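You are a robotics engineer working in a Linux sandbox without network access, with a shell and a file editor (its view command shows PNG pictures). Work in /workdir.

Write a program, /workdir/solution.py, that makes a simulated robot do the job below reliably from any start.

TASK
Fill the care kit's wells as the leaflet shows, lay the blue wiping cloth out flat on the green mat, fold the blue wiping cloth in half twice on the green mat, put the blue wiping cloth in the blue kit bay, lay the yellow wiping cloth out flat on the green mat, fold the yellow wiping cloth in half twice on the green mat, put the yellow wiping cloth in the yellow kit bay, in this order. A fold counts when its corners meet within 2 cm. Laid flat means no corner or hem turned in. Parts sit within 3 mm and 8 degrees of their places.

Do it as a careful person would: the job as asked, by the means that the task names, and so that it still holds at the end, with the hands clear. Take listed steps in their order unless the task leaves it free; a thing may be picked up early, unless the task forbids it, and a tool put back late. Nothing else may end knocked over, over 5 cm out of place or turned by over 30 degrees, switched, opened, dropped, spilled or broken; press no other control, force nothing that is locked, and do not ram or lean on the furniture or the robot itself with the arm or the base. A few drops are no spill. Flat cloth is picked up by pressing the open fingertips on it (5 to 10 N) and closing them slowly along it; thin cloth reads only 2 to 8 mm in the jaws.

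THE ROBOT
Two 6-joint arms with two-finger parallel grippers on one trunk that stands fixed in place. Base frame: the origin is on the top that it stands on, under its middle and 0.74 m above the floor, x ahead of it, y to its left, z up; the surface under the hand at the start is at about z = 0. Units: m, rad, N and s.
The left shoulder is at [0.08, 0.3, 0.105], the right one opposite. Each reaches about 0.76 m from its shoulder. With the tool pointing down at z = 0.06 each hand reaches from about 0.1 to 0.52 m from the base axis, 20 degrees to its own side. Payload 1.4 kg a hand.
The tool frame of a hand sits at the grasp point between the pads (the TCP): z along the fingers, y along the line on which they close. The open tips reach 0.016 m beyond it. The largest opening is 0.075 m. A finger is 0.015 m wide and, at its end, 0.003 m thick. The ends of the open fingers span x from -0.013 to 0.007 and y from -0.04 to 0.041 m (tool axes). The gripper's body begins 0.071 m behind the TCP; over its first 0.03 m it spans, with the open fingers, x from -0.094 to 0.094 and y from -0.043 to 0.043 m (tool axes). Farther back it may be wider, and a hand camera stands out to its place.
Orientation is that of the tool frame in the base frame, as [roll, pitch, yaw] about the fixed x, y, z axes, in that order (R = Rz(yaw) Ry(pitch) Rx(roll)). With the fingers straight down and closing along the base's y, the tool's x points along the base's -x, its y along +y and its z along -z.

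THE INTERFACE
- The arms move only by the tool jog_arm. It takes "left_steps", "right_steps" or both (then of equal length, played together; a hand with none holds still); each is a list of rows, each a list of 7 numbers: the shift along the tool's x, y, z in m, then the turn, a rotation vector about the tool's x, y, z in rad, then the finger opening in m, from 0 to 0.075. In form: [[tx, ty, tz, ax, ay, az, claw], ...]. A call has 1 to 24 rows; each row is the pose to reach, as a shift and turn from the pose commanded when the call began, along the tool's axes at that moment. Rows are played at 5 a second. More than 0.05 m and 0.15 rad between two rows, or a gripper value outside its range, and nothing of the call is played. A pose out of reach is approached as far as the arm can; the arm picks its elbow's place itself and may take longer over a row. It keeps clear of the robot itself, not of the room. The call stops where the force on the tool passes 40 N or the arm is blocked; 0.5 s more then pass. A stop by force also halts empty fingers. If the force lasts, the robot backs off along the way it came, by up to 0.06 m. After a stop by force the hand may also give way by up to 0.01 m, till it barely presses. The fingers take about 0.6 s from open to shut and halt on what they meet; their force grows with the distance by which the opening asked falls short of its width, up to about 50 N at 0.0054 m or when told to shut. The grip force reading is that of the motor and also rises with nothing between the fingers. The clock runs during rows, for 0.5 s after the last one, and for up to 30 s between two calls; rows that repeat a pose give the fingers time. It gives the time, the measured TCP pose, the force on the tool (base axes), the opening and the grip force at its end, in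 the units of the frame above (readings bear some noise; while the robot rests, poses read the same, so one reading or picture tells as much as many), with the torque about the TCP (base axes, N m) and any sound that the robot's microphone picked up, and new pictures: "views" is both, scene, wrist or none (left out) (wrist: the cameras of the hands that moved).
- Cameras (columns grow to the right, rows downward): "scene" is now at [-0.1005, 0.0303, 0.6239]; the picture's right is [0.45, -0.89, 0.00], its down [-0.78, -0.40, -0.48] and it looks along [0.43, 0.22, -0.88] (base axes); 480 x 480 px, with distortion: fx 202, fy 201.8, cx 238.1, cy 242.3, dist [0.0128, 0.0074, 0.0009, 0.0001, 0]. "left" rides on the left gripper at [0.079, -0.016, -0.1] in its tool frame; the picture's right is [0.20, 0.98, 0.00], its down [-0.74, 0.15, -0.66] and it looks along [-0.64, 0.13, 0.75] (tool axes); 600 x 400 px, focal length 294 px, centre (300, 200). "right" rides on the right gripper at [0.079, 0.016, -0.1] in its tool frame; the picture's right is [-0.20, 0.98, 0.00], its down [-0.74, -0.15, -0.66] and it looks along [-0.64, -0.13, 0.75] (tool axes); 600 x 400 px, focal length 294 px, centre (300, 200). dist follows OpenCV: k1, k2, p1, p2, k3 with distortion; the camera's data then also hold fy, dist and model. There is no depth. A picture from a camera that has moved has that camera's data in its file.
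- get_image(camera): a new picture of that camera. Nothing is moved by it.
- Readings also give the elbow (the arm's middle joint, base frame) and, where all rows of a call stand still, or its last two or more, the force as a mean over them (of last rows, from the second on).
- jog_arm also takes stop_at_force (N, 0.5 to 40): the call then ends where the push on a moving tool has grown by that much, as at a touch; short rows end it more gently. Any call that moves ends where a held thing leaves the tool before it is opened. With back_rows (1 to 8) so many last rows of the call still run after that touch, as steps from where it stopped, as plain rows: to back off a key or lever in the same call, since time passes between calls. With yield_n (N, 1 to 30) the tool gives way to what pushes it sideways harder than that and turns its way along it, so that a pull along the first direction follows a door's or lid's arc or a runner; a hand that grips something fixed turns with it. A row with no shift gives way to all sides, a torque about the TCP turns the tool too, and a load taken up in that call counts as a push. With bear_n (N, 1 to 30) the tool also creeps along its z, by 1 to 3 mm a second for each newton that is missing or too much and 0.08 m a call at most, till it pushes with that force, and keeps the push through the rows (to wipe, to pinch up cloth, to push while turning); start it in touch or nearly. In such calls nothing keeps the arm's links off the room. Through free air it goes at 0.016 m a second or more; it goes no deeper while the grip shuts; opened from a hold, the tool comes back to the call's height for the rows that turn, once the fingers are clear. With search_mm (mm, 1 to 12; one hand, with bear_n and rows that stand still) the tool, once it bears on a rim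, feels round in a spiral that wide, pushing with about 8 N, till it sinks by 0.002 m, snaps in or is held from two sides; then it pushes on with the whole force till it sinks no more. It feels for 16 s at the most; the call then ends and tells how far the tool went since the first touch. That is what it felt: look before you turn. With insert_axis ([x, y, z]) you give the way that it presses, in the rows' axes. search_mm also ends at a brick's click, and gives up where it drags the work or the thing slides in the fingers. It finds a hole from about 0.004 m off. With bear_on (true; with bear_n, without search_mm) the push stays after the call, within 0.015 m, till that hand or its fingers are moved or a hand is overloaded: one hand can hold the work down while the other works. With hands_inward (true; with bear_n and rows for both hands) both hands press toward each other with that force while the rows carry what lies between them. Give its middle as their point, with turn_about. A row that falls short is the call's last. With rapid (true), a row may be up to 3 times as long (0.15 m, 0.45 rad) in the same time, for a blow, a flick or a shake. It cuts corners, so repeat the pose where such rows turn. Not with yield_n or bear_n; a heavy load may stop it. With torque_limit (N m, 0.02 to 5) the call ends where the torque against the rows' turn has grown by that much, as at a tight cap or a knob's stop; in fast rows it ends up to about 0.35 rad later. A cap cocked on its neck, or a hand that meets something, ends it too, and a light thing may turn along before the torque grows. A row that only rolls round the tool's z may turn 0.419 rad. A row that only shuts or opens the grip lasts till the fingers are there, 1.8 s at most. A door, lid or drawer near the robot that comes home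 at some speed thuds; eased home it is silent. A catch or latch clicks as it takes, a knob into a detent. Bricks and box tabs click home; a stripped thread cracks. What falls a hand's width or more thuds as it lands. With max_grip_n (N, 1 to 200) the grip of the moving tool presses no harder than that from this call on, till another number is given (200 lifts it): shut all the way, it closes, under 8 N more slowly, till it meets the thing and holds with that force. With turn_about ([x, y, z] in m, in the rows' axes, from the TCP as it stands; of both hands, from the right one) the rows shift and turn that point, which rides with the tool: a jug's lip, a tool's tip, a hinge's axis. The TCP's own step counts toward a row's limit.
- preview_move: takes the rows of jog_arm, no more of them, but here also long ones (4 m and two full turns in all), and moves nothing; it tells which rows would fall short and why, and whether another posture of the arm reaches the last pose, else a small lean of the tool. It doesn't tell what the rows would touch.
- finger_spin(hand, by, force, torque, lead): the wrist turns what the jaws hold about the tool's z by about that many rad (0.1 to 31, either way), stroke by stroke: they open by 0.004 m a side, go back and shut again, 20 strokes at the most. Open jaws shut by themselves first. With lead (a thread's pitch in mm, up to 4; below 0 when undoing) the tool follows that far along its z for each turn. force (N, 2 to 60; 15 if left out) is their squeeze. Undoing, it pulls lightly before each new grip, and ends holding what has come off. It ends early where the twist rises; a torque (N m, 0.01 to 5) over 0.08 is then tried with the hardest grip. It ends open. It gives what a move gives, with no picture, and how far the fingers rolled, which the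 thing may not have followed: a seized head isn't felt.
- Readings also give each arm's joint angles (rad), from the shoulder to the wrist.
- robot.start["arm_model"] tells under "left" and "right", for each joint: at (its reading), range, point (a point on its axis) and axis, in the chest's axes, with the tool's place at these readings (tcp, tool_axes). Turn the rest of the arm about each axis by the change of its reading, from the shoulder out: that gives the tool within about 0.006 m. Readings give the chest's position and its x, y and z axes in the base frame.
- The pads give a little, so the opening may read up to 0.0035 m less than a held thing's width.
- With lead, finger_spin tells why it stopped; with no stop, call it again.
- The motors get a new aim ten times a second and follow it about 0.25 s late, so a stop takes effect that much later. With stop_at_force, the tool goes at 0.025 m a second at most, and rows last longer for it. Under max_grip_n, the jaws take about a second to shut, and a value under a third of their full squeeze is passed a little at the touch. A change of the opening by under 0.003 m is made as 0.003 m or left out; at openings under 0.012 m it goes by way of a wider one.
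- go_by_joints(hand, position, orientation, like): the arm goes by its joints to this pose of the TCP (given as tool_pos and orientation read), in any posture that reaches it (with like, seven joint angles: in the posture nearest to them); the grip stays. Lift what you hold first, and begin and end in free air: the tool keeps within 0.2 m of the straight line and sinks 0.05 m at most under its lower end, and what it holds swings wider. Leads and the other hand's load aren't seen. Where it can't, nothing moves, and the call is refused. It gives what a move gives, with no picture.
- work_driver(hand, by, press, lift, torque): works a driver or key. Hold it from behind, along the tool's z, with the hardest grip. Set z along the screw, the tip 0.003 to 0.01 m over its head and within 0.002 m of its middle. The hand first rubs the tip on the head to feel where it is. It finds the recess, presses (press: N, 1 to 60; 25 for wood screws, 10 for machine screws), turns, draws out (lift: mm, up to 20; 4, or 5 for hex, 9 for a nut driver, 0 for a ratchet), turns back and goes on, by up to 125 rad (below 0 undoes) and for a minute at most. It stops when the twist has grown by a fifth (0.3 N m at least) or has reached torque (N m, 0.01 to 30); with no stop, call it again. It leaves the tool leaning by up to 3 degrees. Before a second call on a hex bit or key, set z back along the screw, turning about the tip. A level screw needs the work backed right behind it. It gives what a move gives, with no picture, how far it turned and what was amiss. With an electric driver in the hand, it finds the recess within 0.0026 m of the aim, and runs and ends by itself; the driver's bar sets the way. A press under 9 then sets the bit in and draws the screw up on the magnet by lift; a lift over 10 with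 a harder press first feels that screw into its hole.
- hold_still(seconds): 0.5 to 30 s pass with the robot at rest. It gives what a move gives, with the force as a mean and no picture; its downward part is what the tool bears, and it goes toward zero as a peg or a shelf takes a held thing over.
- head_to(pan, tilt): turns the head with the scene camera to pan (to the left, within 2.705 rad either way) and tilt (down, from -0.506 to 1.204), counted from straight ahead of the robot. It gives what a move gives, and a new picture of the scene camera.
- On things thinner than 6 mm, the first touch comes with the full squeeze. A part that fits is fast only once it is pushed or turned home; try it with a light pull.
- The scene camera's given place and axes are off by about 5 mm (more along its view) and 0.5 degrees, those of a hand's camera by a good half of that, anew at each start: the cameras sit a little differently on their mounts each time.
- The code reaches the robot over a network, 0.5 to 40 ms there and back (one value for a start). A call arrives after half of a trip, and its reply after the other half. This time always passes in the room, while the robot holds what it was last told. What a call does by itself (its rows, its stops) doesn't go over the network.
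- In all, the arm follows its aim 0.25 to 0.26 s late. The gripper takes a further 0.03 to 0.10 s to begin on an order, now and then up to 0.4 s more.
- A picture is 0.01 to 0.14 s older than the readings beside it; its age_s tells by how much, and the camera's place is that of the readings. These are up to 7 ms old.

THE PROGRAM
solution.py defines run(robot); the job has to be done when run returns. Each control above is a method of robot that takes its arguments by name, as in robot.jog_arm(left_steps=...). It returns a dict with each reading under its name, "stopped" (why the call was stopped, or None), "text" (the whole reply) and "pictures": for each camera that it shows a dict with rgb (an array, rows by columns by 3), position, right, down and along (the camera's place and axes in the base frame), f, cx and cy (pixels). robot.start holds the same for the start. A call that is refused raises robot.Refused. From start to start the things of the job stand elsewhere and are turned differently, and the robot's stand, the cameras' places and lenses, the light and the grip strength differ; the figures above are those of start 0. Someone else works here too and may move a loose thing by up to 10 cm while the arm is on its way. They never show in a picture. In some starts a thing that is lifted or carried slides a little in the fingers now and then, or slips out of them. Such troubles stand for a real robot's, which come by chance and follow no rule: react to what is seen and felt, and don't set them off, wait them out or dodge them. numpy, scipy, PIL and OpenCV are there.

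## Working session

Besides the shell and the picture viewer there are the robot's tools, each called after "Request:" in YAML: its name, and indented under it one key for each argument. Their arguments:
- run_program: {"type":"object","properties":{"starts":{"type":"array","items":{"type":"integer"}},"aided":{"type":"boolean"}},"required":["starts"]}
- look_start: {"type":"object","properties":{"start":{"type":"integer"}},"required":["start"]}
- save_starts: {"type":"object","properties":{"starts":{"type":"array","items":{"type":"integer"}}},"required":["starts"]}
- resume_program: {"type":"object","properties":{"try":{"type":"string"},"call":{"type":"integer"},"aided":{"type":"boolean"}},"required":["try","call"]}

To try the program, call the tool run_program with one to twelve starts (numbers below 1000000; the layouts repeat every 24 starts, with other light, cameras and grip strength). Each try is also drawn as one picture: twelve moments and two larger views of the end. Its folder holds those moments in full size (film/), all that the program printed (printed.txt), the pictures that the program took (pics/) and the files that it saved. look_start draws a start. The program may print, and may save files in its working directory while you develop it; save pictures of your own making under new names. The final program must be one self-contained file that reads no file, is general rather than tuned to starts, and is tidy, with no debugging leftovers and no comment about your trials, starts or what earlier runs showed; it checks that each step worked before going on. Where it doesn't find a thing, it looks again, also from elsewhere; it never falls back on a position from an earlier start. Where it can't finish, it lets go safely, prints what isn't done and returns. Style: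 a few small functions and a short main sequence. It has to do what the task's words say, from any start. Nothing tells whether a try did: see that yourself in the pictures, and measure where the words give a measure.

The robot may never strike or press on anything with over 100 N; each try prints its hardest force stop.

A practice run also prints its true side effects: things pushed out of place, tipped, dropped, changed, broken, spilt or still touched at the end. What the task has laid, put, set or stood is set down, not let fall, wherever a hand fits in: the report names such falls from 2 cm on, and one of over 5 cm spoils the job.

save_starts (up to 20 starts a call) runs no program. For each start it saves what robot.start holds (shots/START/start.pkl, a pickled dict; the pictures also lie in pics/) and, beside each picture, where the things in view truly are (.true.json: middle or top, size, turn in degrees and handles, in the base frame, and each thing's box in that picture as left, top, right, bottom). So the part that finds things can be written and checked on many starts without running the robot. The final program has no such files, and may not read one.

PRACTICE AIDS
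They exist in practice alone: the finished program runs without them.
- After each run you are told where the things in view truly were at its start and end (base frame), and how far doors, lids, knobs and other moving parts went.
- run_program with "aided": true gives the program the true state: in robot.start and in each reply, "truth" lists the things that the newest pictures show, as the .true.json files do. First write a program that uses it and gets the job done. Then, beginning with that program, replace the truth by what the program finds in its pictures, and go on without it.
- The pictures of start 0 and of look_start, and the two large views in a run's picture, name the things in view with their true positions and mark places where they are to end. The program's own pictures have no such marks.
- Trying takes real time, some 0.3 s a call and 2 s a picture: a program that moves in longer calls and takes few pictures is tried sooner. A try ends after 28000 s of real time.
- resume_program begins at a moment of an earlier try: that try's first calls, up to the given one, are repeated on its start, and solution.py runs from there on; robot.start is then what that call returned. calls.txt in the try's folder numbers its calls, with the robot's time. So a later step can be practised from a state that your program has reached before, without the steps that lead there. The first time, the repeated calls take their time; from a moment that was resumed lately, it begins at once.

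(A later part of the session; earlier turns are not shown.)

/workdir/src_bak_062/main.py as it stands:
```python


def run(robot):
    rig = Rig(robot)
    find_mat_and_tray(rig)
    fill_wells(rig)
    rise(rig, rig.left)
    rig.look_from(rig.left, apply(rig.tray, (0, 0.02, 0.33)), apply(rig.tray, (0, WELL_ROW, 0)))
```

```bash
cd /workdir && sed -n 1,330p src/cloth.py
```

```text
# ---------------------------------------------------------------- seeing the cloths

SIDE, CELL = 0.295, 0.002
TABLE = np.stack(np.meshgrid(np.arange(-0.1, 0.7, CELL), np.arange(-0.5, 0.8, CELL), [0.004]), -1)[:, :, 0]
Corner = namedtuple("Corner", "index point inward merit")


def rest_pose(arm):
    swing = 0.55 * np.sign(arm.base[1])
    return hand_pose(arm.base + 0.3 * ahead(swing) + 0.2 * UP, swing, 0.4)


def overlook(rig, centre):
    """The table's colours as a hand sees them from above, with open and with shut jaws so that they hide less."""
    arm, other = rig.arms if centre[1] > 0 else rig.arms[::-1]
    swings = np.sign(arm.axes[0, 2]) * heading(centre - arm.base) + np.linspace(-0.6, 0.6, 13)
    postures = np.array(list(itertools.product(swings, np.linspace(-0.6, 0.45, 8), np.linspace(0.7, 1.7, 6), [1.45],
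                                               np.linspace(1.0, 2.15, 6), [-1.9, -1.5, -1.1, 1.1, 1.5, 1.9])))
    cameras = arm.true_pose(postures) @ arm.mount
    local = apply(np.linalg.inv(cameras), centre + 0.26 * ahead(np.pi / 4 + np.arange(4) * np.pi / 2))
    crowding = (np.abs(local[..., :2] / local[..., 2:].clip(0.01) + [0, 0.14]) / [1.0, 0.53]).max((1, 2))
    cost = (3 * crowding.clip(0.97) + norm(cameras[:, :3, 3] - centre - 0.38 * UP)
            + 0.02 * np.abs(postures - arm.goal).max(1))
    rig.swing({arm: arm.true_pose(postures[cost.argmin()]), other: rest_pose(other)}, {arm: 0})
    shut = rig.snap(arm)
    rig.set_grip(arm, [OPEN])
    view = rig.look(arm)
    covered = [ndimage.binary_dilation(each.labels == HIDDEN, iterations=4) for each in (view, shut)]
    view.labels = np.select([~covered[0], ~covered[1]], [view.labels, shut.labels], HIDDEN)
    return view.label_at(view.project(TABLE))


def cloth_outline(rig, labels, colour):
    """The outline of the largest patch of that colour outside the tray, counter-clockwise and evenly spaced."""
    mask = (labels == colour) & (floor_height(rig, TABLE) <= MAT_TOP)
    mask = ndimage.binary_opening(ndimage.binary_closing(mask, iterations=2), np.ones((2, 2)))
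    contours = cv2.findContours(mask.astype(np.uint8), cv2.RETR_EXTERNAL, cv2.CHAIN_APPROX_NONE)[0]
    contour = max(contours, key=cv2.contourArea, default=None)
    if contour is None or cv2.contourArea(contour) * CELL ** 2 < 0.06 * SIDE ** 2:
        return None
    points = ndimage.gaussian_filter1d(TABLE[contour[::-1, 0, 1], contour[::-1, 0, 0]], 1, axis=0, mode="wrap")
    run = np.cumsum(norm(points - np.roll(points, 1, 0)))
    return np.transpose([np.interp(np.arange(0, run[-1], CELL), run, values, period=run[-1]) for values in points.T])


def area_of(outline):
    return cv2.contourArea(outline[:, :2].astype(np.float32))


def middle_of(outline):
    return (outline.min(0) + outline.max(0)) / 2


def likely_places(rig, colour, guess):
    """Where to seek the cloth: at `guess`, then where the head sees it, then all over the table."""
    if guess is not None:
        yield guess
    rig.swing({arm: rest_pose(arm) for arm in rig.arms})
    view = rig.look()
    if (rough := cloth_outline(rig, view.label_at(view.project(TABLE)), colour)) is not None:
        yield middle_of(rough)
    yield from apply(rig.mat, [(0, 0, 0), (0, -0.3, 0), (-0.17, -0.3, 0), (0, -0.55, 0)])


def sight_cloth(rig, colour, guess=None):
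    """The cloth's outline from above; what one view hides of it is taken from the next."""
    for centre in likely_places(rig, colour, guess):
        labels = HIDDEN
        for aside in ((0, 0, 0), (-0.05, 0.04, 0), (0.05, -0.04, 0), (0.04, 0.06, 0)):
            labels = np.where(labels == HIDDEN, overlook(rig, centre + aside), labels)
            if (outline := cloth_outline(rig, labels, colour)) is None:
                break
            if norm(middle_of(outline) - centre) > 0.13:
                labels = HIDDEN
            elif KDTree(TABLE[labels == HIDDEN]).query(outline)[0].min() > 0.006:
                break
            centre = middle_of(outline)
        if outline is not None:
            return outline
    raise Trouble("it is not to be seen")


def corners_of(outline):
    """The outline's sharp points; they lie on the hem. Their merit is highest where they look like true corners."""
    def wedge(count):
        before, after = (unit(np.roll(outline, way * count, 0) - np.roll(outline, way * 2, 0)) for way in (1, -1))
        return (heading(before) - heading(after)) % (2 * np.pi), unit(before + after)

    (near, _), (angle, inward), (far, _) = wedge(6), wedge(12), wedge(24)
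    sharpness = near + angle
    peaks = (sharpness == ndimage.minimum_filter1d(sharpness, 17, mode="wrap")) & (angle < 2.5)
    merit = 1 - (np.abs(near - 1.65) + np.abs(angle - 1.6) + 0.5 * np.abs(far - 1.57).clip(max=0.6)) / 1.5
    return [Corner(index, outline[index], inward[index], merit[index]) for index in np.flatnonzero(peaks)]


def rectangle_of(outline):
    """The corners of the four-sided shape whose sides follow the outline, and how far the outline strays from it."""
    box = np.c_[cv2.boxPoints(cv2.minAreaRect(outline[:, :2].astype(np.float32))), outline[:4, 2]]
    for _ in range(2):
        sides = np.linspace(box, np.roll(box, -1, 0), 60, axis=1)
        side, spot = np.divmod(norm(outline[:, None] - sides.reshape(-1, 3)).argmin(1), 60)
        groups = [outline[(side == index) & (spot > 3) & (spot < 56), :2] for index in range(4)]
        if min(map(len, groups)) < 10:
            return box, np.inf
        lines = np.array([cv2.fitLine(group.astype(np.float32), cv2.DIST_L1, 0, 1e-4, 1e-3).ravel() for group in groups])
        lines = np.cross(np.c_[lines[:, :2], np.zeros(4)], np.c_[lines[:, 2:], np.ones(4)])
        crossings = np.cross(np.roll(lines, 1, 0), lines)
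        box[:, :2] = crossings[:, :2] / crossings[:, 2:]
    apart = norm(outline[:, None] - np.linspace(box, np.roll(box, -1, 0), 100).reshape(-1, 3))
    return box, max(apart.min(0).max(), apart.min(1).max())


def flaws_of(outline, box):
    """Where a corner or a hem falls short of the rectangle `box`, as (point, inward direction, shortfall)."""
    rim = np.linspace(box, np.roll(box, -1, 0), 50, endpoint=False, axis=1).reshape(-1, 3)
    inward = unit(np.cross(UP, np.roll(rim, -4, 0) - np.roll(rim, 4, 0)))
    short = ((outline[KDTree(outline).query(rim)[1]] - rim) * inward).sum(1)
    worst = (short == ndimage.maximum_filter1d(short, 17, mode="wrap")) & (short > 0.0065)
    return list(zip(rim[worst], inward[worst], short[worst]))


def hem_depths(view, colour, point, along, inward):
    """How far inside this point the cloth begins, and how far its top layer does, whose hem casts a thin shadow."""
    depths, runs = np.arange(-0.03, 0.045, 0.0005), np.arange(0, 0.036, 0.001)[:, None, None]
    slants = np.linspace(-0.3, 0.3, 21)[:, None, None, None]
    pixels = view.project(point + runs * along + (depths[:, None] + slants * runs) * inward)
    cloth = view.label_at(pixels) == colour
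    light = ndimage.map_coordinates(np.log1p(view.rgb.mean(2)), np.moveaxis(pixels, -1, 0)[::-1], order=1)
    rises = ndimage.correlate1d(light, [0.3, 0, 0, 0, -1, 0, 0, 0, 1, 0, 0, 0, -0.3])
    strength = np.percentile(rises * ndimage.minimum_filter1d(cloth, 17), 30, axis=1).max(0)
    rim = depths[(cloth[10, :15].mean(0) > 0.5).argmax()]
    return rim, depths[strength.argmax()] if strength.max() > 0.025 else rim


# ---------------------------------------------------------------- handling the cloths

CORNER_DEPTH, PINCH_GAP, PINCH_FORCE, CANT, SPRING_BACK = 0.026, 0.007, 7, 0.7, 0.005
# A cloth is laid out a little askew on the mat, which brings its far right corner nearer to the right arm.
LAID_OUT = level(0.002, -0.003, -0.1)
SQUARE = SIDE / 2 * np.array([(-1, 1, 0), (-1, -1, 0), (1, -1, 0), (1, 1, 0)])
# The first fold's top layer unrolls beyond the hands, and runs ahead of the lower one in the second fold.
TOP_LEAD = np.array([-0.003, -0.002, 0])
# A folded cloth that is drawn by its corner turns about a point this far behind the fingers.
DRAWBAR = 0.1
# Where the half-folded cloth's edge is taken for the second fold, between the first fold (0) and the corners (1).
FLAP_SHARE = 0.62
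Pinch = namedtuple("Pinch", "pose point inward depth step cost")


def pinches_at(rig, arm, point, inward, depth=CORNER_DEPTH, step=0.0):
    """The ways, one for each side that the camera can be on, to pinch the cloth's edge at this point.

    The inner fingertip is `depth` inside the edge, and `step` higher than the outer one."""
    tip = point + inward * (depth - PINCH_GAP) / 2
    tip[2] = floor_height(rig, tip)
    turns, tilts = np.radians(np.mgrid[-40:41:5, -20:35:3].reshape(2, -1))
    stowed = {part: well_pose(rig, part) for part in PARTS}
    width = depth + 3 * PINCH_GAP
    swept = TIP + np.mgrid[-0.008:0.009:0.008, -width / 2:width / 2:0.003, 0:1].reshape(3, -1).T
    ways = []
    for side in (-1, 1):
        poses = hand_pose(tip, heading(inward) + side * np.pi / 2 + turns, tilts, side * step / (depth + PINCH_GAP))
        points = apply(poses, np.vstack([hand_points(width), swept]))
        fits = np.minimum(arm.room(poses), arm.room(raised(poses, 0.02))) > 0.06
        fits &= (points[..., 2] - floor_height(rig, points)).min(1) > -0.008
        fits &= clearance(poses, hand_points(OPEN), stowed) > 0.01
        cost = np.where(fits, 2 * turns ** 2 + 0.7 * tilts ** 2, np.inf)
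        if fits.any():
            pose = poses[cost.argmin()]
            ways.append(Pinch(pose, point, ahead(heading(inward) + turns[cost.argmin()]), depth, step, cost.min()))
    return ways


def best_pinch(rig, arm, point, inward, facing=(0, 0, 0), **shape):
    """The handiest pinch at this point, with the camera `facing` that way if it can."""
    ways = pinches_at(rig, arm, point, inward, **shape)
    if not ways:
        raise Trouble(f"the {arm.side} hand has no room to pinch it at {point.round(2)}")
    return min(ways, key=lambda way: way.cost + 9 * way.pose[:3, 0] @ facing)


def arms_apart(rig, left, right):
    """The least distance between the two hands and forearms at these poses."""
    clouds = []
    for arm, pose in zip(rig.arms, (left, right)):
        links = arm.chain(arm.solve(pose))
        knots = np.array([*(apply(links[joint], arm.points[joint]) for joint in (2, 3)), apply(pose, (-0.044, 0, -0.09))])
        bones = np.linspace(knots[:-1], knots[1:], 8).reshape(-1, 1, 3) + 0.04 * np.vstack([np.eye(3), -np.eye(3)])
        clouds.append(np.vstack([apply(pose, hand_points(OPEN)[::5]), bones.reshape(-1, 3)]))
    return norm(clouds[0][:, None] - clouds[1]).min()


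def glide(rig, ways, **options):
    """Like `move`, with the fingers leaning wherever the reach demands it."""
    rig.move({arm: arm.leaned(np.array(poses), 0.055) for arm, poses in ways.items()}, room=0.03, **options)


def come_down(rig, poses, widths):
    rig.swing({arm: arm.leaned(raised(pose, 0.08)) for arm, pose in poses.items()}, widths)
    if rig.right in poses:
        rig.look(rig.right)
    glide(rig, {arm: [raised(pose, 0.015), pose] for arm, pose in poses.items()}, speed=0.09)


def ease_off(rig, arms, height):
    """Lifts pressing fingertips straight up from where friction has kept them, so that nothing is dragged."""
    paths = {}
    for arm in arms:
        shifts = (tip_of(arm.pose) - tip_of(arm.aim)) * [1, 1, 0] + np.outer(np.linspace(0, height, 4), UP)
        paths[arm] = np.vstack([arm.command, arm.solve(arm.leaned(frame(shifts) @ arm.aim))])
    rig.follow(paths, 0.1)


def holds_cloth(arm, least=0.0003):
    return arm.grip == 0 and arm.width > least


def check_held(arms):
    for arm in arms:
        if not holds_cloth(arm):
            raise Trouble(f"the {arm.side} hand holds no cloth")


def scrape(rig, paths, widths, force):
    """Takes the pressing jaws through these widths while the arms go through these joint paths."""
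    grips = dict.fromkeys(paths, widths)
    for _ in range(3):
        try:
            return rig.play(paths, grips, trimmed=True)
        except Trouble:  # The robot stops if the rising cloth touches the pads and leaves them again.
            grips = {arm: widths.clip(max=arm.width) for arm in paths}
            with contextlib.suppress(Trouble):
                rig.press(paths, force)


def scrape_one_finger(rig, way, widths, steps, force):
    """Presses the left hand's inner finger down and keeps it in place, while the outer one comes or goes.

    At each of the jaws' `widths`, the inner fingertip is higher than the outer one by one of the `steps`."""
    arm, middle, span, lead = rig.left, tip_of(way.pose), way.depth + PINCH_GAP, 0
    tips = middle + np.outer(span - widths, way.inward / 2) + np.outer(np.abs(steps), UP / 2)
    cants = np.outer(steps / widths.clip(0.016) - way.step / span, np.cross(way.inward, UP))
    poses = frame(tips, cants) @ frame(-middle) @ way.pose
    come_down(rig, {arm: poses[0]}, {arm: widths[0]})
    rig.press([arm], force)
    for stage in np.array_split(np.arange(1, len(widths)), (len(widths) - 1) // 3):
        scrape(rig, {arm: arm.solve(poses[stage]) + lead}, widths[stage], force)
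        pose = poses[stage[-1]]
        lead += 0.7 * (arm.solve(raised(pose, (tip_of(arm.pose) - tip_of(pose))[2])) - arm.q)


def nip(rig, pinches):
    """Presses the open fingertips down astride the edge, shuts them slowly and lifts them a little."""
    span = max(way.depth for way in pinches.values()) + PINCH_GAP
    widths = np.r_[np.arange(span, 0.0119, -0.004), 0, 0]
    if any(way.step for way in pinches.values()):
        way = pinches[rig.left]
        scrape_one_finger(rig, way, widths, way.step, PINCH_FORCE * (0.3 * way.inward - UP))
    else:
        come_down(rig, {arm: way.pose for arm, way in pinches.items()}, dict.fromkeys(pinches, span))
        rig.press(pinches, -PINCH_FORCE * UP)
        scrape(rig, {arm: [arm.goal] * len(widths) for arm in pinches}, widths, -PINCH_FORCE * UP)
    for _ in range(2):
        with contextlib.suppress(Trouble):
            return ease_off(rig, pinches, 0.012)


def pinch(rig, pinches):
    """Takes the cloth's edge. A hand that comes up empty tries again, turned aside and a little deeper."""
    nip(rig, pinches)
    for arm, way in pinches.items():
        for turn, deeper in ((-0.55, 0.004), (0.55, 0.006)):
            if not holds_cloth(arm, 0.001):
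                release(rig, [arm])
                inward = ahead(heading(way.inward) + turn)
                ways = pinches_at(rig, arm, way.point + 0.012 * (way.inward - inward), inward, way.depth + deeper, way.step)
                nip(rig, {arm: max(ways or [way], key=lambda each: each.pose[:, 0] @ way.pose[:, 0])})
    check_held(pinches)


def release(rig, arms):
    """Opens the jaws and draws them off the cloth along the fingers."""
    glide(rig, {arm: [arm.aim] for arm in arms}, grips=dict.fromkeys(arms, 0.014), rest=1)
    glide(rig, {arm: [arm.aim @ frame(-0.014 * UP)] for arm in arms}, speed=0.06)
    glide(rig, {arm: [arm.aim @ frame(-0.03 * UP), raised(arm.aim @ frame(-0.04 * UP), 0.04)] for arm in arms},
          grips=dict.fromkeys(arms, 0.04), speed=0.1)


def smooth(rig, point, inward, start=0.04):
    """Pins the cloth with one finger, while the other one brushes out from `start` inside its edge and pats that down."""
    widths, steps = np.r_[np.linspace(0.012, start + 0.006, 13), [start + 0.006] * 3], np.r_[[-0.002] * 13, 0, 0.002, 0.002]
    way = best_pinch(rig, rig.left, point, inward, depth=start + 0.012)
    scrape_one_finger(rig, way, widths, steps, -4 * UP)
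    ease_off(rig, [rig.left], 0.06)


def drag(rig, point, shift):
    """Slides the top layer along under the shut fingertips."""
    arm = rig.left
    pose = arm.leaned(hand_pose(np.r_[point[:2], MAT_TOP], heading(point - arm.base), 0), 0.1)
    come_down(rig, {arm: pose}, {arm: 0})
    rig.press([arm], -3 * UP)
    goal = tip_of(arm.pose) + shift + SPRING_BACK * unit(shift)
    for _ in range(3):
        glide(rig, {arm: [frame((goal - tip_of(arm.pose)) * [1, 1, 0]) @ arm.aim]}, speed=0.03, trimmed=True)
    ease_off(rig, [arm], 0.06)


def yaw_of(arm, pose):
    """Where the hand's camera faces, counted on past a half turn as far as the wrist is wound."""
    swing = heading(tip_of(pose) - arm.base)
    return swing + wrap(heading(pose[:, 1]) - np.pi / 2 - swing)


def yaws_abreast(rig, left, right):
    """The yaws of the hands at these poses, once the line between them has been turned to run from right to left."""
    turn = wrap(np.pi / 2 - heading(tip_of(left) - tip_of(right)))
    return turn + np.array([yaw_of(rig.left, left), yaw_of(rig.right, right)])


def choose_pair(rig, outline, luck):
    """Pinches for both hands, best at the two ends of a hem that was not laid down last; None if there are none."""
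    corners = corners_of(outline)
    ways = [[(corner, way) for corner in corners for way in pinches_at(rig, arm, corner.point, corner.inward)]
            for arm in rig.arms]
    merits = {corner.index: corner.merit + luck.normal(0, 0.15) for corner in corners}
    pairs = []
    for (first, left), (second, right) in itertools.product(*ways):
```

```bash
cd /workdir && sed -n 330,610p src/cloth.py; cat src/main.py
```

```text
    for (first, left), (second, right) in itertools.product(*ways):
        line, yaws = first.point - second.point, yaws_abreast(rig, left.pose, right.pose)
        around = CELL * abs(wrap(first.index - second.index, len(outline)))
        hem = abs(norm(line) - SIDE) < 0.035 and around < 1.15 * norm(line)
        diagonal = norm(line) > SIDE + 0.035 and min(first.merit, second.merit) > 0.5
        again = norm(apply(rig.mat @ LAID_OUT, SQUARE[:2]) - [first.point, second.point]).max() < 0.05
        merit = (merits[first.index] + merits[second.index] + 1.2 * hem - 1.5 * diagonal - again
                 + 4 * min(norm(line), 0.26) + 0.3 * unit(line)[1]
                 - left.cost - right.cost - np.sum(0.2 * (yaws < 0) + 0.5 * (np.abs(yaws) > np.pi)))
        if norm(line) > 0.15 and unit(line)[1] > -0.3 + 0.6 * (line[0] > 0):
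            pairs.append((merit, left, right))
    for _, left, right in sorted(pairs, key=lambda pair: -pair[0]):
        hovers = (arm.leaned(raised(way.pose, 0.12)) for arm, way in zip(rig.arms, (left, right)))
        if min(arms_apart(rig, left.pose, right.pose), arms_apart(rig, *hovers)) > 0.06:
            return dict(zip(rig.arms, (left, right)))
    return None


def lay_by_two(rig, pinches):
    """Lifts the cloth by two points, draws it taut between them and trails it back over the mat."""
    pinch(rig, pinches)
    line = tip_of(rig.left.aim) - tip_of(rig.right.aim)
    yaws = np.radians(np.where(yaws_abreast(rig, rig.left.aim, rig.right.aim) > 0, (32, 135), (-70, -35)))

    def hold(span, *places, **options):
        places, cants = np.hsplit(np.array(places), [3])
        glide(rig, {arm: rig.mat @ LAID_OUT @ hand_pose(places + (0, side * span / 2 - abs(0.148 - span / 2), 0),
                                                        yaw, 0, np.sign(yaw) * cants[:, 0])
                    for arm, side, yaw in zip(rig.arms, (1, -1), yaws)}, **options)
        check_held(pinches)
        return norm(tip_of(rig.left.pose) - tip_of(rig.right.pose))

    glide(rig, {arm: [raised(arm.aim, 0.12)] for arm in rig.arms})
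    for span in np.arange(max(norm(line) - 0.01, 0.2), 1.5 * SIDE, 0.012):
        taut = hold(span, (0.08, -0.03, 0.33, 0))
        if span - taut > 0.006:
            break
    hold(taut, (0.24, 0, 0.32, 0), rest=2)
    hold(min(taut - 0.003, 0.35), (-0.05, 0, 0.04, 0.7 * CANT), (-0.137, 0, 0.01, CANT), speed=0.13)
    release(rig, rig.arms)


def trail(rig, arm):
    """Lets the cloth hang from one hand, so that its folds fall open, and trails it over the mat."""
    places = np.array([(0.11, -0.4, 0.44), (0.11, -0.4, 0.37), (0.03, -0.04, 0.07), (0.02, 0, 0.011)])
    places[:, 1] += 0.13 if arm is rig.left else -0.06
    glide(rig, {arm: [raised(arm.aim, max(0, 0.16 - arm.aim[2, 3])), *rig.mat @ hand_pose(places, 0.3)]}, speed=0.2)
    release(rig, [arm])


def lay_by_one(rig, outline, luck):
    ways = [(corner.merit - way.cost + luck.normal(0, 0.15), arm, way) for corner in corners_of(outline)
            for arm in rig.arms for way in pinches_at(rig, arm, corner.point, corner.inward)]
    if not ways:
        raise Trouble("no edge of it is within reach")
    _, arm, way = max(ways, key=lambda each: each[0])
    rig.swing({other: rest_pose(other) for other in rig.arms if other is not arm})
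    pinch(rig, {arm: way})
    trail(rig, arm)


def set_down(rig):
    """Lays whatever cloth a hand still holds aloft on the mat, lets go of it and lifts both hands clear."""
    carrier = next((arm for arm in rig.arms if holds_cloth(arm) and tip_of(arm.pose)[2] > 0.04), None)
    for arm in sorted(rig.arms, key=lambda arm: arm is carrier):
        with contextlib.suppress(Trouble):
            trail(rig, arm) if arm is carrier else release(rig, [arm])
        with contextlib.suppress(Trouble):
            rise(rig, arm)
            if carrier:
                rig.swing({arm: rest_pose(arm)})


def sides_of(box):
    return norm(box - np.roll(box, -1, 0))


def box_of(rig, outline):
    """The corners of the outline's rectangle, as near left, near right, far right, far left."""
    box = rectangle_of(outline)[0]
    return box[np.argsort((heading(box - box.mean(0)) - heading(rig.mat[:, 1])) % (2 * np.pi))]


def well_placed(rig, box):
    """Whether the open cloth lies on the mat, clear of the tray, and where both hands can fold it."""
    return (np.abs(apply(np.linalg.inv(rig.mat), box)).max() < MAT_HALF + 0.002
            and apply(np.linalg.inv(rig.tray), box)[:, 1].max() < TRAY_BOX[2] - 0.028
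            and norm(box[2] - rig.right.base) < 0.605 and norm(box[0] - rig.left.base) > 0.145)


def smooth_out(rig, colour, outline, tolerance):
    """Smooths the corners and hems of a cloth that lies open in its place. Gives its outline and whether it is flat."""
    for rounds in range(3):
        box, stray = box_of(rig, outline), rectangle_of(outline)[1]
        if stray > 0.036 or np.abs(sides_of(box) - SIDE).max() > 0.025 or not well_placed(rig, box):
            break
        flaws = flaws_of(outline, box)
        if (rounds or not flaws) and stray < tolerance and sides_of(box).min() > SIDE - tolerance - 0.003:
            return outline, True
        if rounds == 2 or not flaws:
            break
        for point, inward, short in flaws:
            smooth(rig, point, inward, np.clip(2 * short + 0.014, 0.04, 0.064))
        outline = sight_cloth(rig, colour, box.mean(0))
    return outline, False


def part_corners(rig, outline):
    """If the cloth lies folded to a triangle, slides the upper corner off the lower one, so that only one is taken."""
    area, ends = cv2.minEnclosingTriangle(outline[:, None, :2].astype(np.float32))
    ends = np.c_[ends[:, 0], outline[:3, 2]]
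    apex = ends[sides_of(ends).argmax() - 1]
    if area_of(outline) > max(0.4 * SIDE ** 2, 0.8 * area) and norm(outline - apex).min() < 0.03:
        apex = outline[norm(outline - apex).argmin()]
        inward = unit(ends.mean(0) - apex)
        drag(rig, apex + 0.035 * inward, 0.04 * inward)


def spread(rig, colour, luck, guess=None):
    """Lays the cloth out again and again until it lies flat on the mat; gives its outline."""
    for lays in range(1, 30):
        outline = sight_cloth(rig, colour, guess)
        try:
            outline, flat = smooth_out(rig, colour, outline, min(0.009 + 0.0003 * lays, 0.014))
            if flat:
                return outline
            if (lays % 7 or area_of(outline) > 0.55 * SIDE ** 2) and (pair := choose_pair(rig, outline, luck)):
                part_corners(rig, outline)
                lay_by_two(rig, pair)
            else:
                lay_by_one(rig, outline, luck)
            guess = rig.mat[:3, 3]
        except Trouble as trouble:
            print(f"Laying the cloth out again: {trouble}.")
            set_down(rig)
            guess = middle_of(outline)
    raise Trouble("it would not lie flat")


def sight_folded(rig, colour, expected):
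    """The corners of the folded cloth, which has to have the shape of the rectangle `expected`."""
    outline = sight_cloth(rig, colour, expected.mean(0))
    box = box_of(rig, outline)
    if rectangle_of(outline)[1] > 0.025 or np.abs(sides_of(box) - sides_of(expected)).max() > 0.025:
        raise Trouble("the fold has not come out square")
    return box


def even_up(rig, colour, box, index, lowest, offset=0, play=0.004):
    """Smooths one corner of the top layer and slides it to `offset` from the lowest one, which was last seen at `lowest`.

    Gives where the lowest one is now."""
    corner, ways = box[index], unit(box[[index - 1, index - 3]] - box[index])
    for attempt in range(4):
        view = rig.look_from(rig.left, corner + 0.03 * ways.sum(0) + 0.24 * UP, corner)
        rims, hems = np.transpose([hem_depths(view, colour, corner + 0.018 * along, along, inward)
                                   for inward, along in (ways, ways[::-1])])
        lowest = corner + np.where(hems > rims, rims, np.maximum(rims, ways @ (lowest - corner))) @ ways
        top = corner + hems @ ways
        miss = lowest + offset - top
        if attempt == 0:
            smooth(rig, top, unit(ways.sum(0)))
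        elif norm(miss) < play + 0.003 * attempt:
            return lowest
        elif attempt < 3:
            drag(rig, top + 0.025 * ways.sum(0), miss)
    raise Trouble("its corners would not meet")


def arch(first, last, profile, yaw, turn=0.0, cant=CANT):
    """Hand poses between two points, from a profile of shares of the way and heights. The hand rolls over on the way."""
    shares, heights = np.transpose(profile)
    return hand_pose(first + np.outer(shares, last - first) + np.outer(heights, UP), yaw + turn * shares, 0, -cant * shares)


def corner_tip(outline, corner, inward):
    depths = (outline - corner) @ inward
    return outline[depths < depths.min() + 0.003].mean(0) - inward * (depths.min() + 0.003) / 2


def raise_flap(rig, point, inward):
    """Pinches the hem up at this point and leaves it standing, so that a finger can get under it later."""
    arm = rig.left
    pinch(rig, {arm: best_pinch(rig, arm, point, inward, depth=0.03, step=0.0006)})
    rig.set_grip(arm, [0.016, 0.016])
    glide(rig, {arm: [raised(arm.aim, 0.05)]}, speed=0.08)


def fold_across(rig, outline, box):
    """Brings the near corners on to the far ones, a hand on each."""
    inward = unit(box.mean(0) - box)
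    pinches = {arm: best_pinch(rig, arm, corner_tip(outline, corner, way), way, (0, 1, 0))
               for arm, corner, way in zip(rig.arms, box, inward)}
    pinch(rig, pinches)
    yaws = np.array([yaw_of(arm, way.pose) for arm, way in pinches.items()])
    turns = wrap(heading(inward[[3, 2]]) - np.pi / 2 - [0.2, 0] - yaws)

    def carry(inset, *profile, **options):
        ends = box + np.sqrt(2) * inset * inward
        glide(rig, {arm: arch(ends[index], ends[3 - index] + TOP_LEAD, profile, yaws[index], turns[index], (0.7, 0.4)[index])
                    for index, arm in enumerate(rig.arms)}, **options)
        check_held(rig.arms)

    carry(0.008, (0.05, 0.025), (0.3, 0.08), (0.5, 0.09), speed=0.1, rest=1)
    taut = norm(tip_of(rig.left.pose) - tip_of(rig.right.pose))
    carry((SIDE - taut) / 2 + 0.002, (0.6, 0.065), (0.85, 0.022), (1, 0.008), speed=0.06, rest=4)
    release(rig, rig.arms)


def fold_along(rig, box):
    """Brings the left edge on to the right one."""
    arm = rig.left
    first, last = box[[0, 1]] + FLAP_SHARE * (box[[3, 2]] - box[[0, 1]])
    inward = unit(last - first)
    pinch(rig, {arm: best_pinch(rig, arm, first, inward, (1, 0, 0), depth=0.034, step=0.0012)})
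    profile = (0.05, 0.025), (0.25, 0.044), (0.5, 0.05), (0.7, 0.04), (0.87, 0.028), (1, 0.012)
    glide(rig, {arm: arch(first + 0.032 * inward, last - 0.031 * inward, profile, yaw_of(arm, arm.aim))}, speed=0.08, rest=3)
    check_held([arm])
    release(rig, [arm])


def fold_twice(rig, colour, outline):
    """Folds the flat cloth away from the robot and then to the right; gives the corners of the square that is left."""
    flat = box_of(rig, outline)
    raise_flap(rig, flat[0] + (1 + FLAP_SHARE) / 2 * (flat[3] - flat[0]), unit(flat[2] - flat[3]))
    fold_across(rig, outline, flat)
    half = sight_folded(rig, colour, (flat + flat[[3, 2, 2, 3]]) / 2)
    even_up(rig, colour, half, 3, flat[3], offset=(0, -0.005, 0))
    lowest = even_up(rig, colour, half, 2, flat[2])
    half = sight_folded(rig, colour, half)
    fold_along(rig, half)
    quarter = sight_folded(rig, colour, (half + half[[1, 1, 2, 2]]) / 2)
    even_up(rig, colour, quarter, 2, lowest, play=0.013)
    return sight_folded(rig, colour, quarter)


def check_in_bay(rig, colour):
    """Checks that none of the cloth shows on the bay's rim or beyond it."""
    bay = rig.tray @ level(BAY_X[colour], 0)
    rise(rig, rig.left)
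    view = rig.look_from(rig.left, apply(bay, (0, -0.03, 0.32)), bay[:3, 3])
    rim = box_outline(*(BAY_HALF + 0.004) * np.array([-1, 1, -1, 1]), 30)[0] + TRAY_TOP * UP
    if (view.label_at(view.project(apply(bay, rim))) == colour).mean() > 0.1:
        raise Trouble("it lies across the rim of its bay")


def put_in_bay(rig, colour, box):
    """Draws the folded cloth over the tray's rim by the corner where its folds meet, steering it like a trailer."""
    arm, inward = rig.left, unit(box[2] - box[0])
    pinch(rig, {arm: best_pinch(rig, arm, box[0] + 0.003 * inward, inward, (1, 0, 0), step=0.002)})
    ends = np.array([tip_of(arm.aim), apply(rig.tray, (BAY_X[colour] - 0.061, 0.057, TRAY_FLOOR + 0.012))])
    ways = np.array([-inward, rig.tray[:3, :3] @ ahead(2.22)])
    axle, shares = CubicHermiteSpline((0, 1), ends - DRAWBAR * ways, 0.45 * ways), np.linspace(0.04, 1, 25)
    ways, lifts = unit(axle(shares, 1)), np.interp(shares, (0, 0.3, 0.85, 1), (0, 0.04, 0.035, 0))
    glide(rig, {arm: hand_pose(axle(shares) + DRAWBAR * ways + np.outer(lifts, UP), heading(ways) - np.pi / 2)},
          speed=0.08, rest=2)
    check_held([arm])
    release(rig, [arm])
    check_in_bay(rig, colour)


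def stow_cloth(rig, colour):
    """Lays the cloth out flat, folds it and puts it in its bay; begins again where a step has gone wrong."""
    luck, guess = np.random.default_rng(colour), None
    for _ in range(4):
        outline, guess = spread(rig, colour, luck, guess), rig.mat[:3, 3]
        try:
            return put_in_bay(rig, colour, fold_twice(rig, colour, outline))
        except Trouble as trouble:
            print(f"Beginning the cloth again: {trouble}.")
            set_down(rig)
    raise Trouble("it would not stay folded")


# ---------------------------------------------------------------- the job

def run(robot):
    rig = Rig(robot)
    steps = [(f"putting the {part.name} in its well", fill_well, part) for part in PARTS]
    steps += [(f"laying out, folding and stowing the {name} cloth", stow_cloth, colour)
              for name, colour in (("blue", BLUE), ("yellow", YELLOW))]
    try:
        find_mat_and_tray(rig)
        while steps:
            _, step, thing = steps[0]
            step(rig, thing)
            del steps[0]
    except Trouble as trouble:
        print(f"Stopped at {steps[0][0]}: {trouble}.")
        print("Not done:", "; ".join(name for name, _, _ in steps))
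        set_down(rig)
    with contextlib.suppress(Trouble):
        rig.swing({arm: rest_pose(arm) for arm in rig.arms})
```

```bash
cd /workdir && ls dev tmp | head -150; cat dev/build.sh; cat dev/x_batch.py; cat dev/log_main.py; cat tmp/ed.py
```

```text
dev:
accepted.py
arms.py
bays.py
body1.py
body2.py
body3.py
body4.py
build.sh
cal0.py
cal1.py
cal2.py
corners.py
crops.py
dry.py
e1.py
e2.py
e3.py
e4.py
f2.py
fall1.py
firsts.py
folds.py
held1.py
kin0.py
lay0.py
lay1.py
lays.py
limit
log.py
log_cloth.py
log_main.py
log_parts.py
m_body.py
m_c1.py
m_c10.py
m_c11.py
m_c12.py
m_c13.py
m_c2.py
m_c3.py
m_c4.py
m_c5.py
m_c6.py
m_c7.py
m_c8.py
m_c9.py
m_d1.py
m_d2.py
m_dry.py
m_dry2.py
m_dry3.py
m_f1.py
m_g1.py
m_g2.py
m_g3.py
m_g4.py
m_g5.py
m_g6.py
m_g7.py
m_stiff.py
mont.py
moves.py
new.sh
off.py
outl.py
pics.py
plays.py
pv.py
quiet.py
rejected.py
see.sh
spreads.py
tex.py
tex2.py
tips.py
tops.sh
viz.py
x_batch.py

tmp:
a.png
b.png
b.py
cal.pkl
cloth_039.py
cloth_047.py
e1.py
e70.py
ed.py
h.py
held.pkl
hid.npy
layers.pkl
m0.png
m1.png
o40.pkl
outlines.pkl
t.py
t1.py
t2.py
t3.py
top.png
yaw.py
#!/bin/bash
# build.sh [main file] : dev build with logging
cd /workdir; cat src/core.py src/parts.py $(ls src/cloth.py 2>/dev/null) ${1:-src/main.py} dev/log.py dev/log_parts.py dev/log_cloth.py dev/log_main.py $2 > solution.py; python3 -c "import solution"
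_nip = nip
def nip(rig, pinches):
    _nip(rig, pinches)
    if any(w.step for w in pinches.values()): _hand(rig)
def _try_fallen(rig, part, place, others):
    if (PARTS.index(part) + int(os.getcwd().split('start')[-1])) % 3 == 0: spot_fallen(rig, part, place)
_before('stow_part', _try_fallen)
def _soft(name, post=None):
    f = globals()[name]
    def g(*a):
        try: f(*a)
        except Trouble as t:
            print('SOFT', name, t)
            if post: post(None, *a)
    globals()[name] = g
_soft('check_seated'); _soft('check_in_bay', _bay)
def _before(name, pre):
    f = globals()[name]
    def g(*a, **k):
        pre(*a, **k); return f(*a, **k)
    globals()[name] = g
def _gaps(tag, near):
    P = _rep(tag, near)
    if P is None: return
    D = P[:, None] - P; d = np.sort(norm(D[..., :2])[np.triu_indices(4, 1)]); d3 = np.sort(norm(D)[np.triu_indices(4, 1)])
    print('RESULT', tag, *((_mm(d[:2]), _mm(d3[:2])) if tag == 'half' else (_mm(d[-1]), _mm(d3[-1]))))
_before('stow_cloth', lambda rig, colour: print('CLOTH', colour))
_before('fold_across', lambda *a: print('FOLD1')); _before('fold_along', lambda *a: print('FOLD2')); _before('put_in_bay', lambda *a: print('BAY'))
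_after(None, 'sight_folded', lambda box, *a: _gaps('half' if sides_of(box).max() > .22 else 'quarter', box.mean(0)[:2]))
def _bay(o, rig, colour):
    c = apply(rig.tray, (BAY_X[colour], 0, .01)); _gaps('bay', c[:2]); v = _S['cur']
    u = np.arange(.13, -.13, -.001); G = c + u[:, None, None] * [1, 0, 0] + u[None, :, None] * [0, 1, 0]
    cv2.imwrite(f"bay_{_S['n']:04d}.png", cv2.remap(v.rgb, v.project(G).astype(np.float32), None, cv2.INTER_CUBIC).clip(0, 255).astype(np.uint8)[..., ::-1])
_after(None, 'check_in_bay', _bay)
def _seat(view, rig, part):
    depth = TRAY_TOP - TRAY_FLOOR; shown = part._replace(bands=[(max(foot, depth), *rest) for foot, *rest in part.bands])
    print('SEATED', part.name, likeness(view, shown, frame([0 * UP, depth * UP]) @ well_pose(rig, part)).round(2), _cmp(part, well_pose(rig, part)))
_before('check_seated', _seat)
_after(None, 'spot_fallen', lambda o, rig, part, place: print('FALLEN', part.name, o is not None and _show(o), _cmp(part, place if o is None else o)))
_before('stand_up', lambda *a: print('STANDUP'))
def _limit(*a, **k):
    if time.time() - _S['t0'] > 60 * float(open('/workdir/dev/limit').read()): raise SystemError('time cap')
_before('sight_cloth', _limit)
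import re
def sub(path, old, new, count=1):
    s=open(path).read(); assert old in s, old[:60]; open(path,'w').write(s.replace(old,new,count))
def func(path, name, new, indent=''):
    """replace a whole def"""
    s=open(path).read(); a=s.index(f'\n{indent}def {name}(')+1
    m=re.search(r'\n\n+(?=' + (r'\S' if not indent else r'(?:    )?\S') + ')', s[a:]); b=a+m.start() if m else len(s.rstrip('\n'))
    new=new.strip('\n')
    open(path,'w').write(s[:a]+new+s[b:] if new else s[:a]+s[b:].lstrip('\n'))
C,P,L='/workdir/src/core.py','/workdir/src/parts.py','/workdir/src/cloth.py'
```

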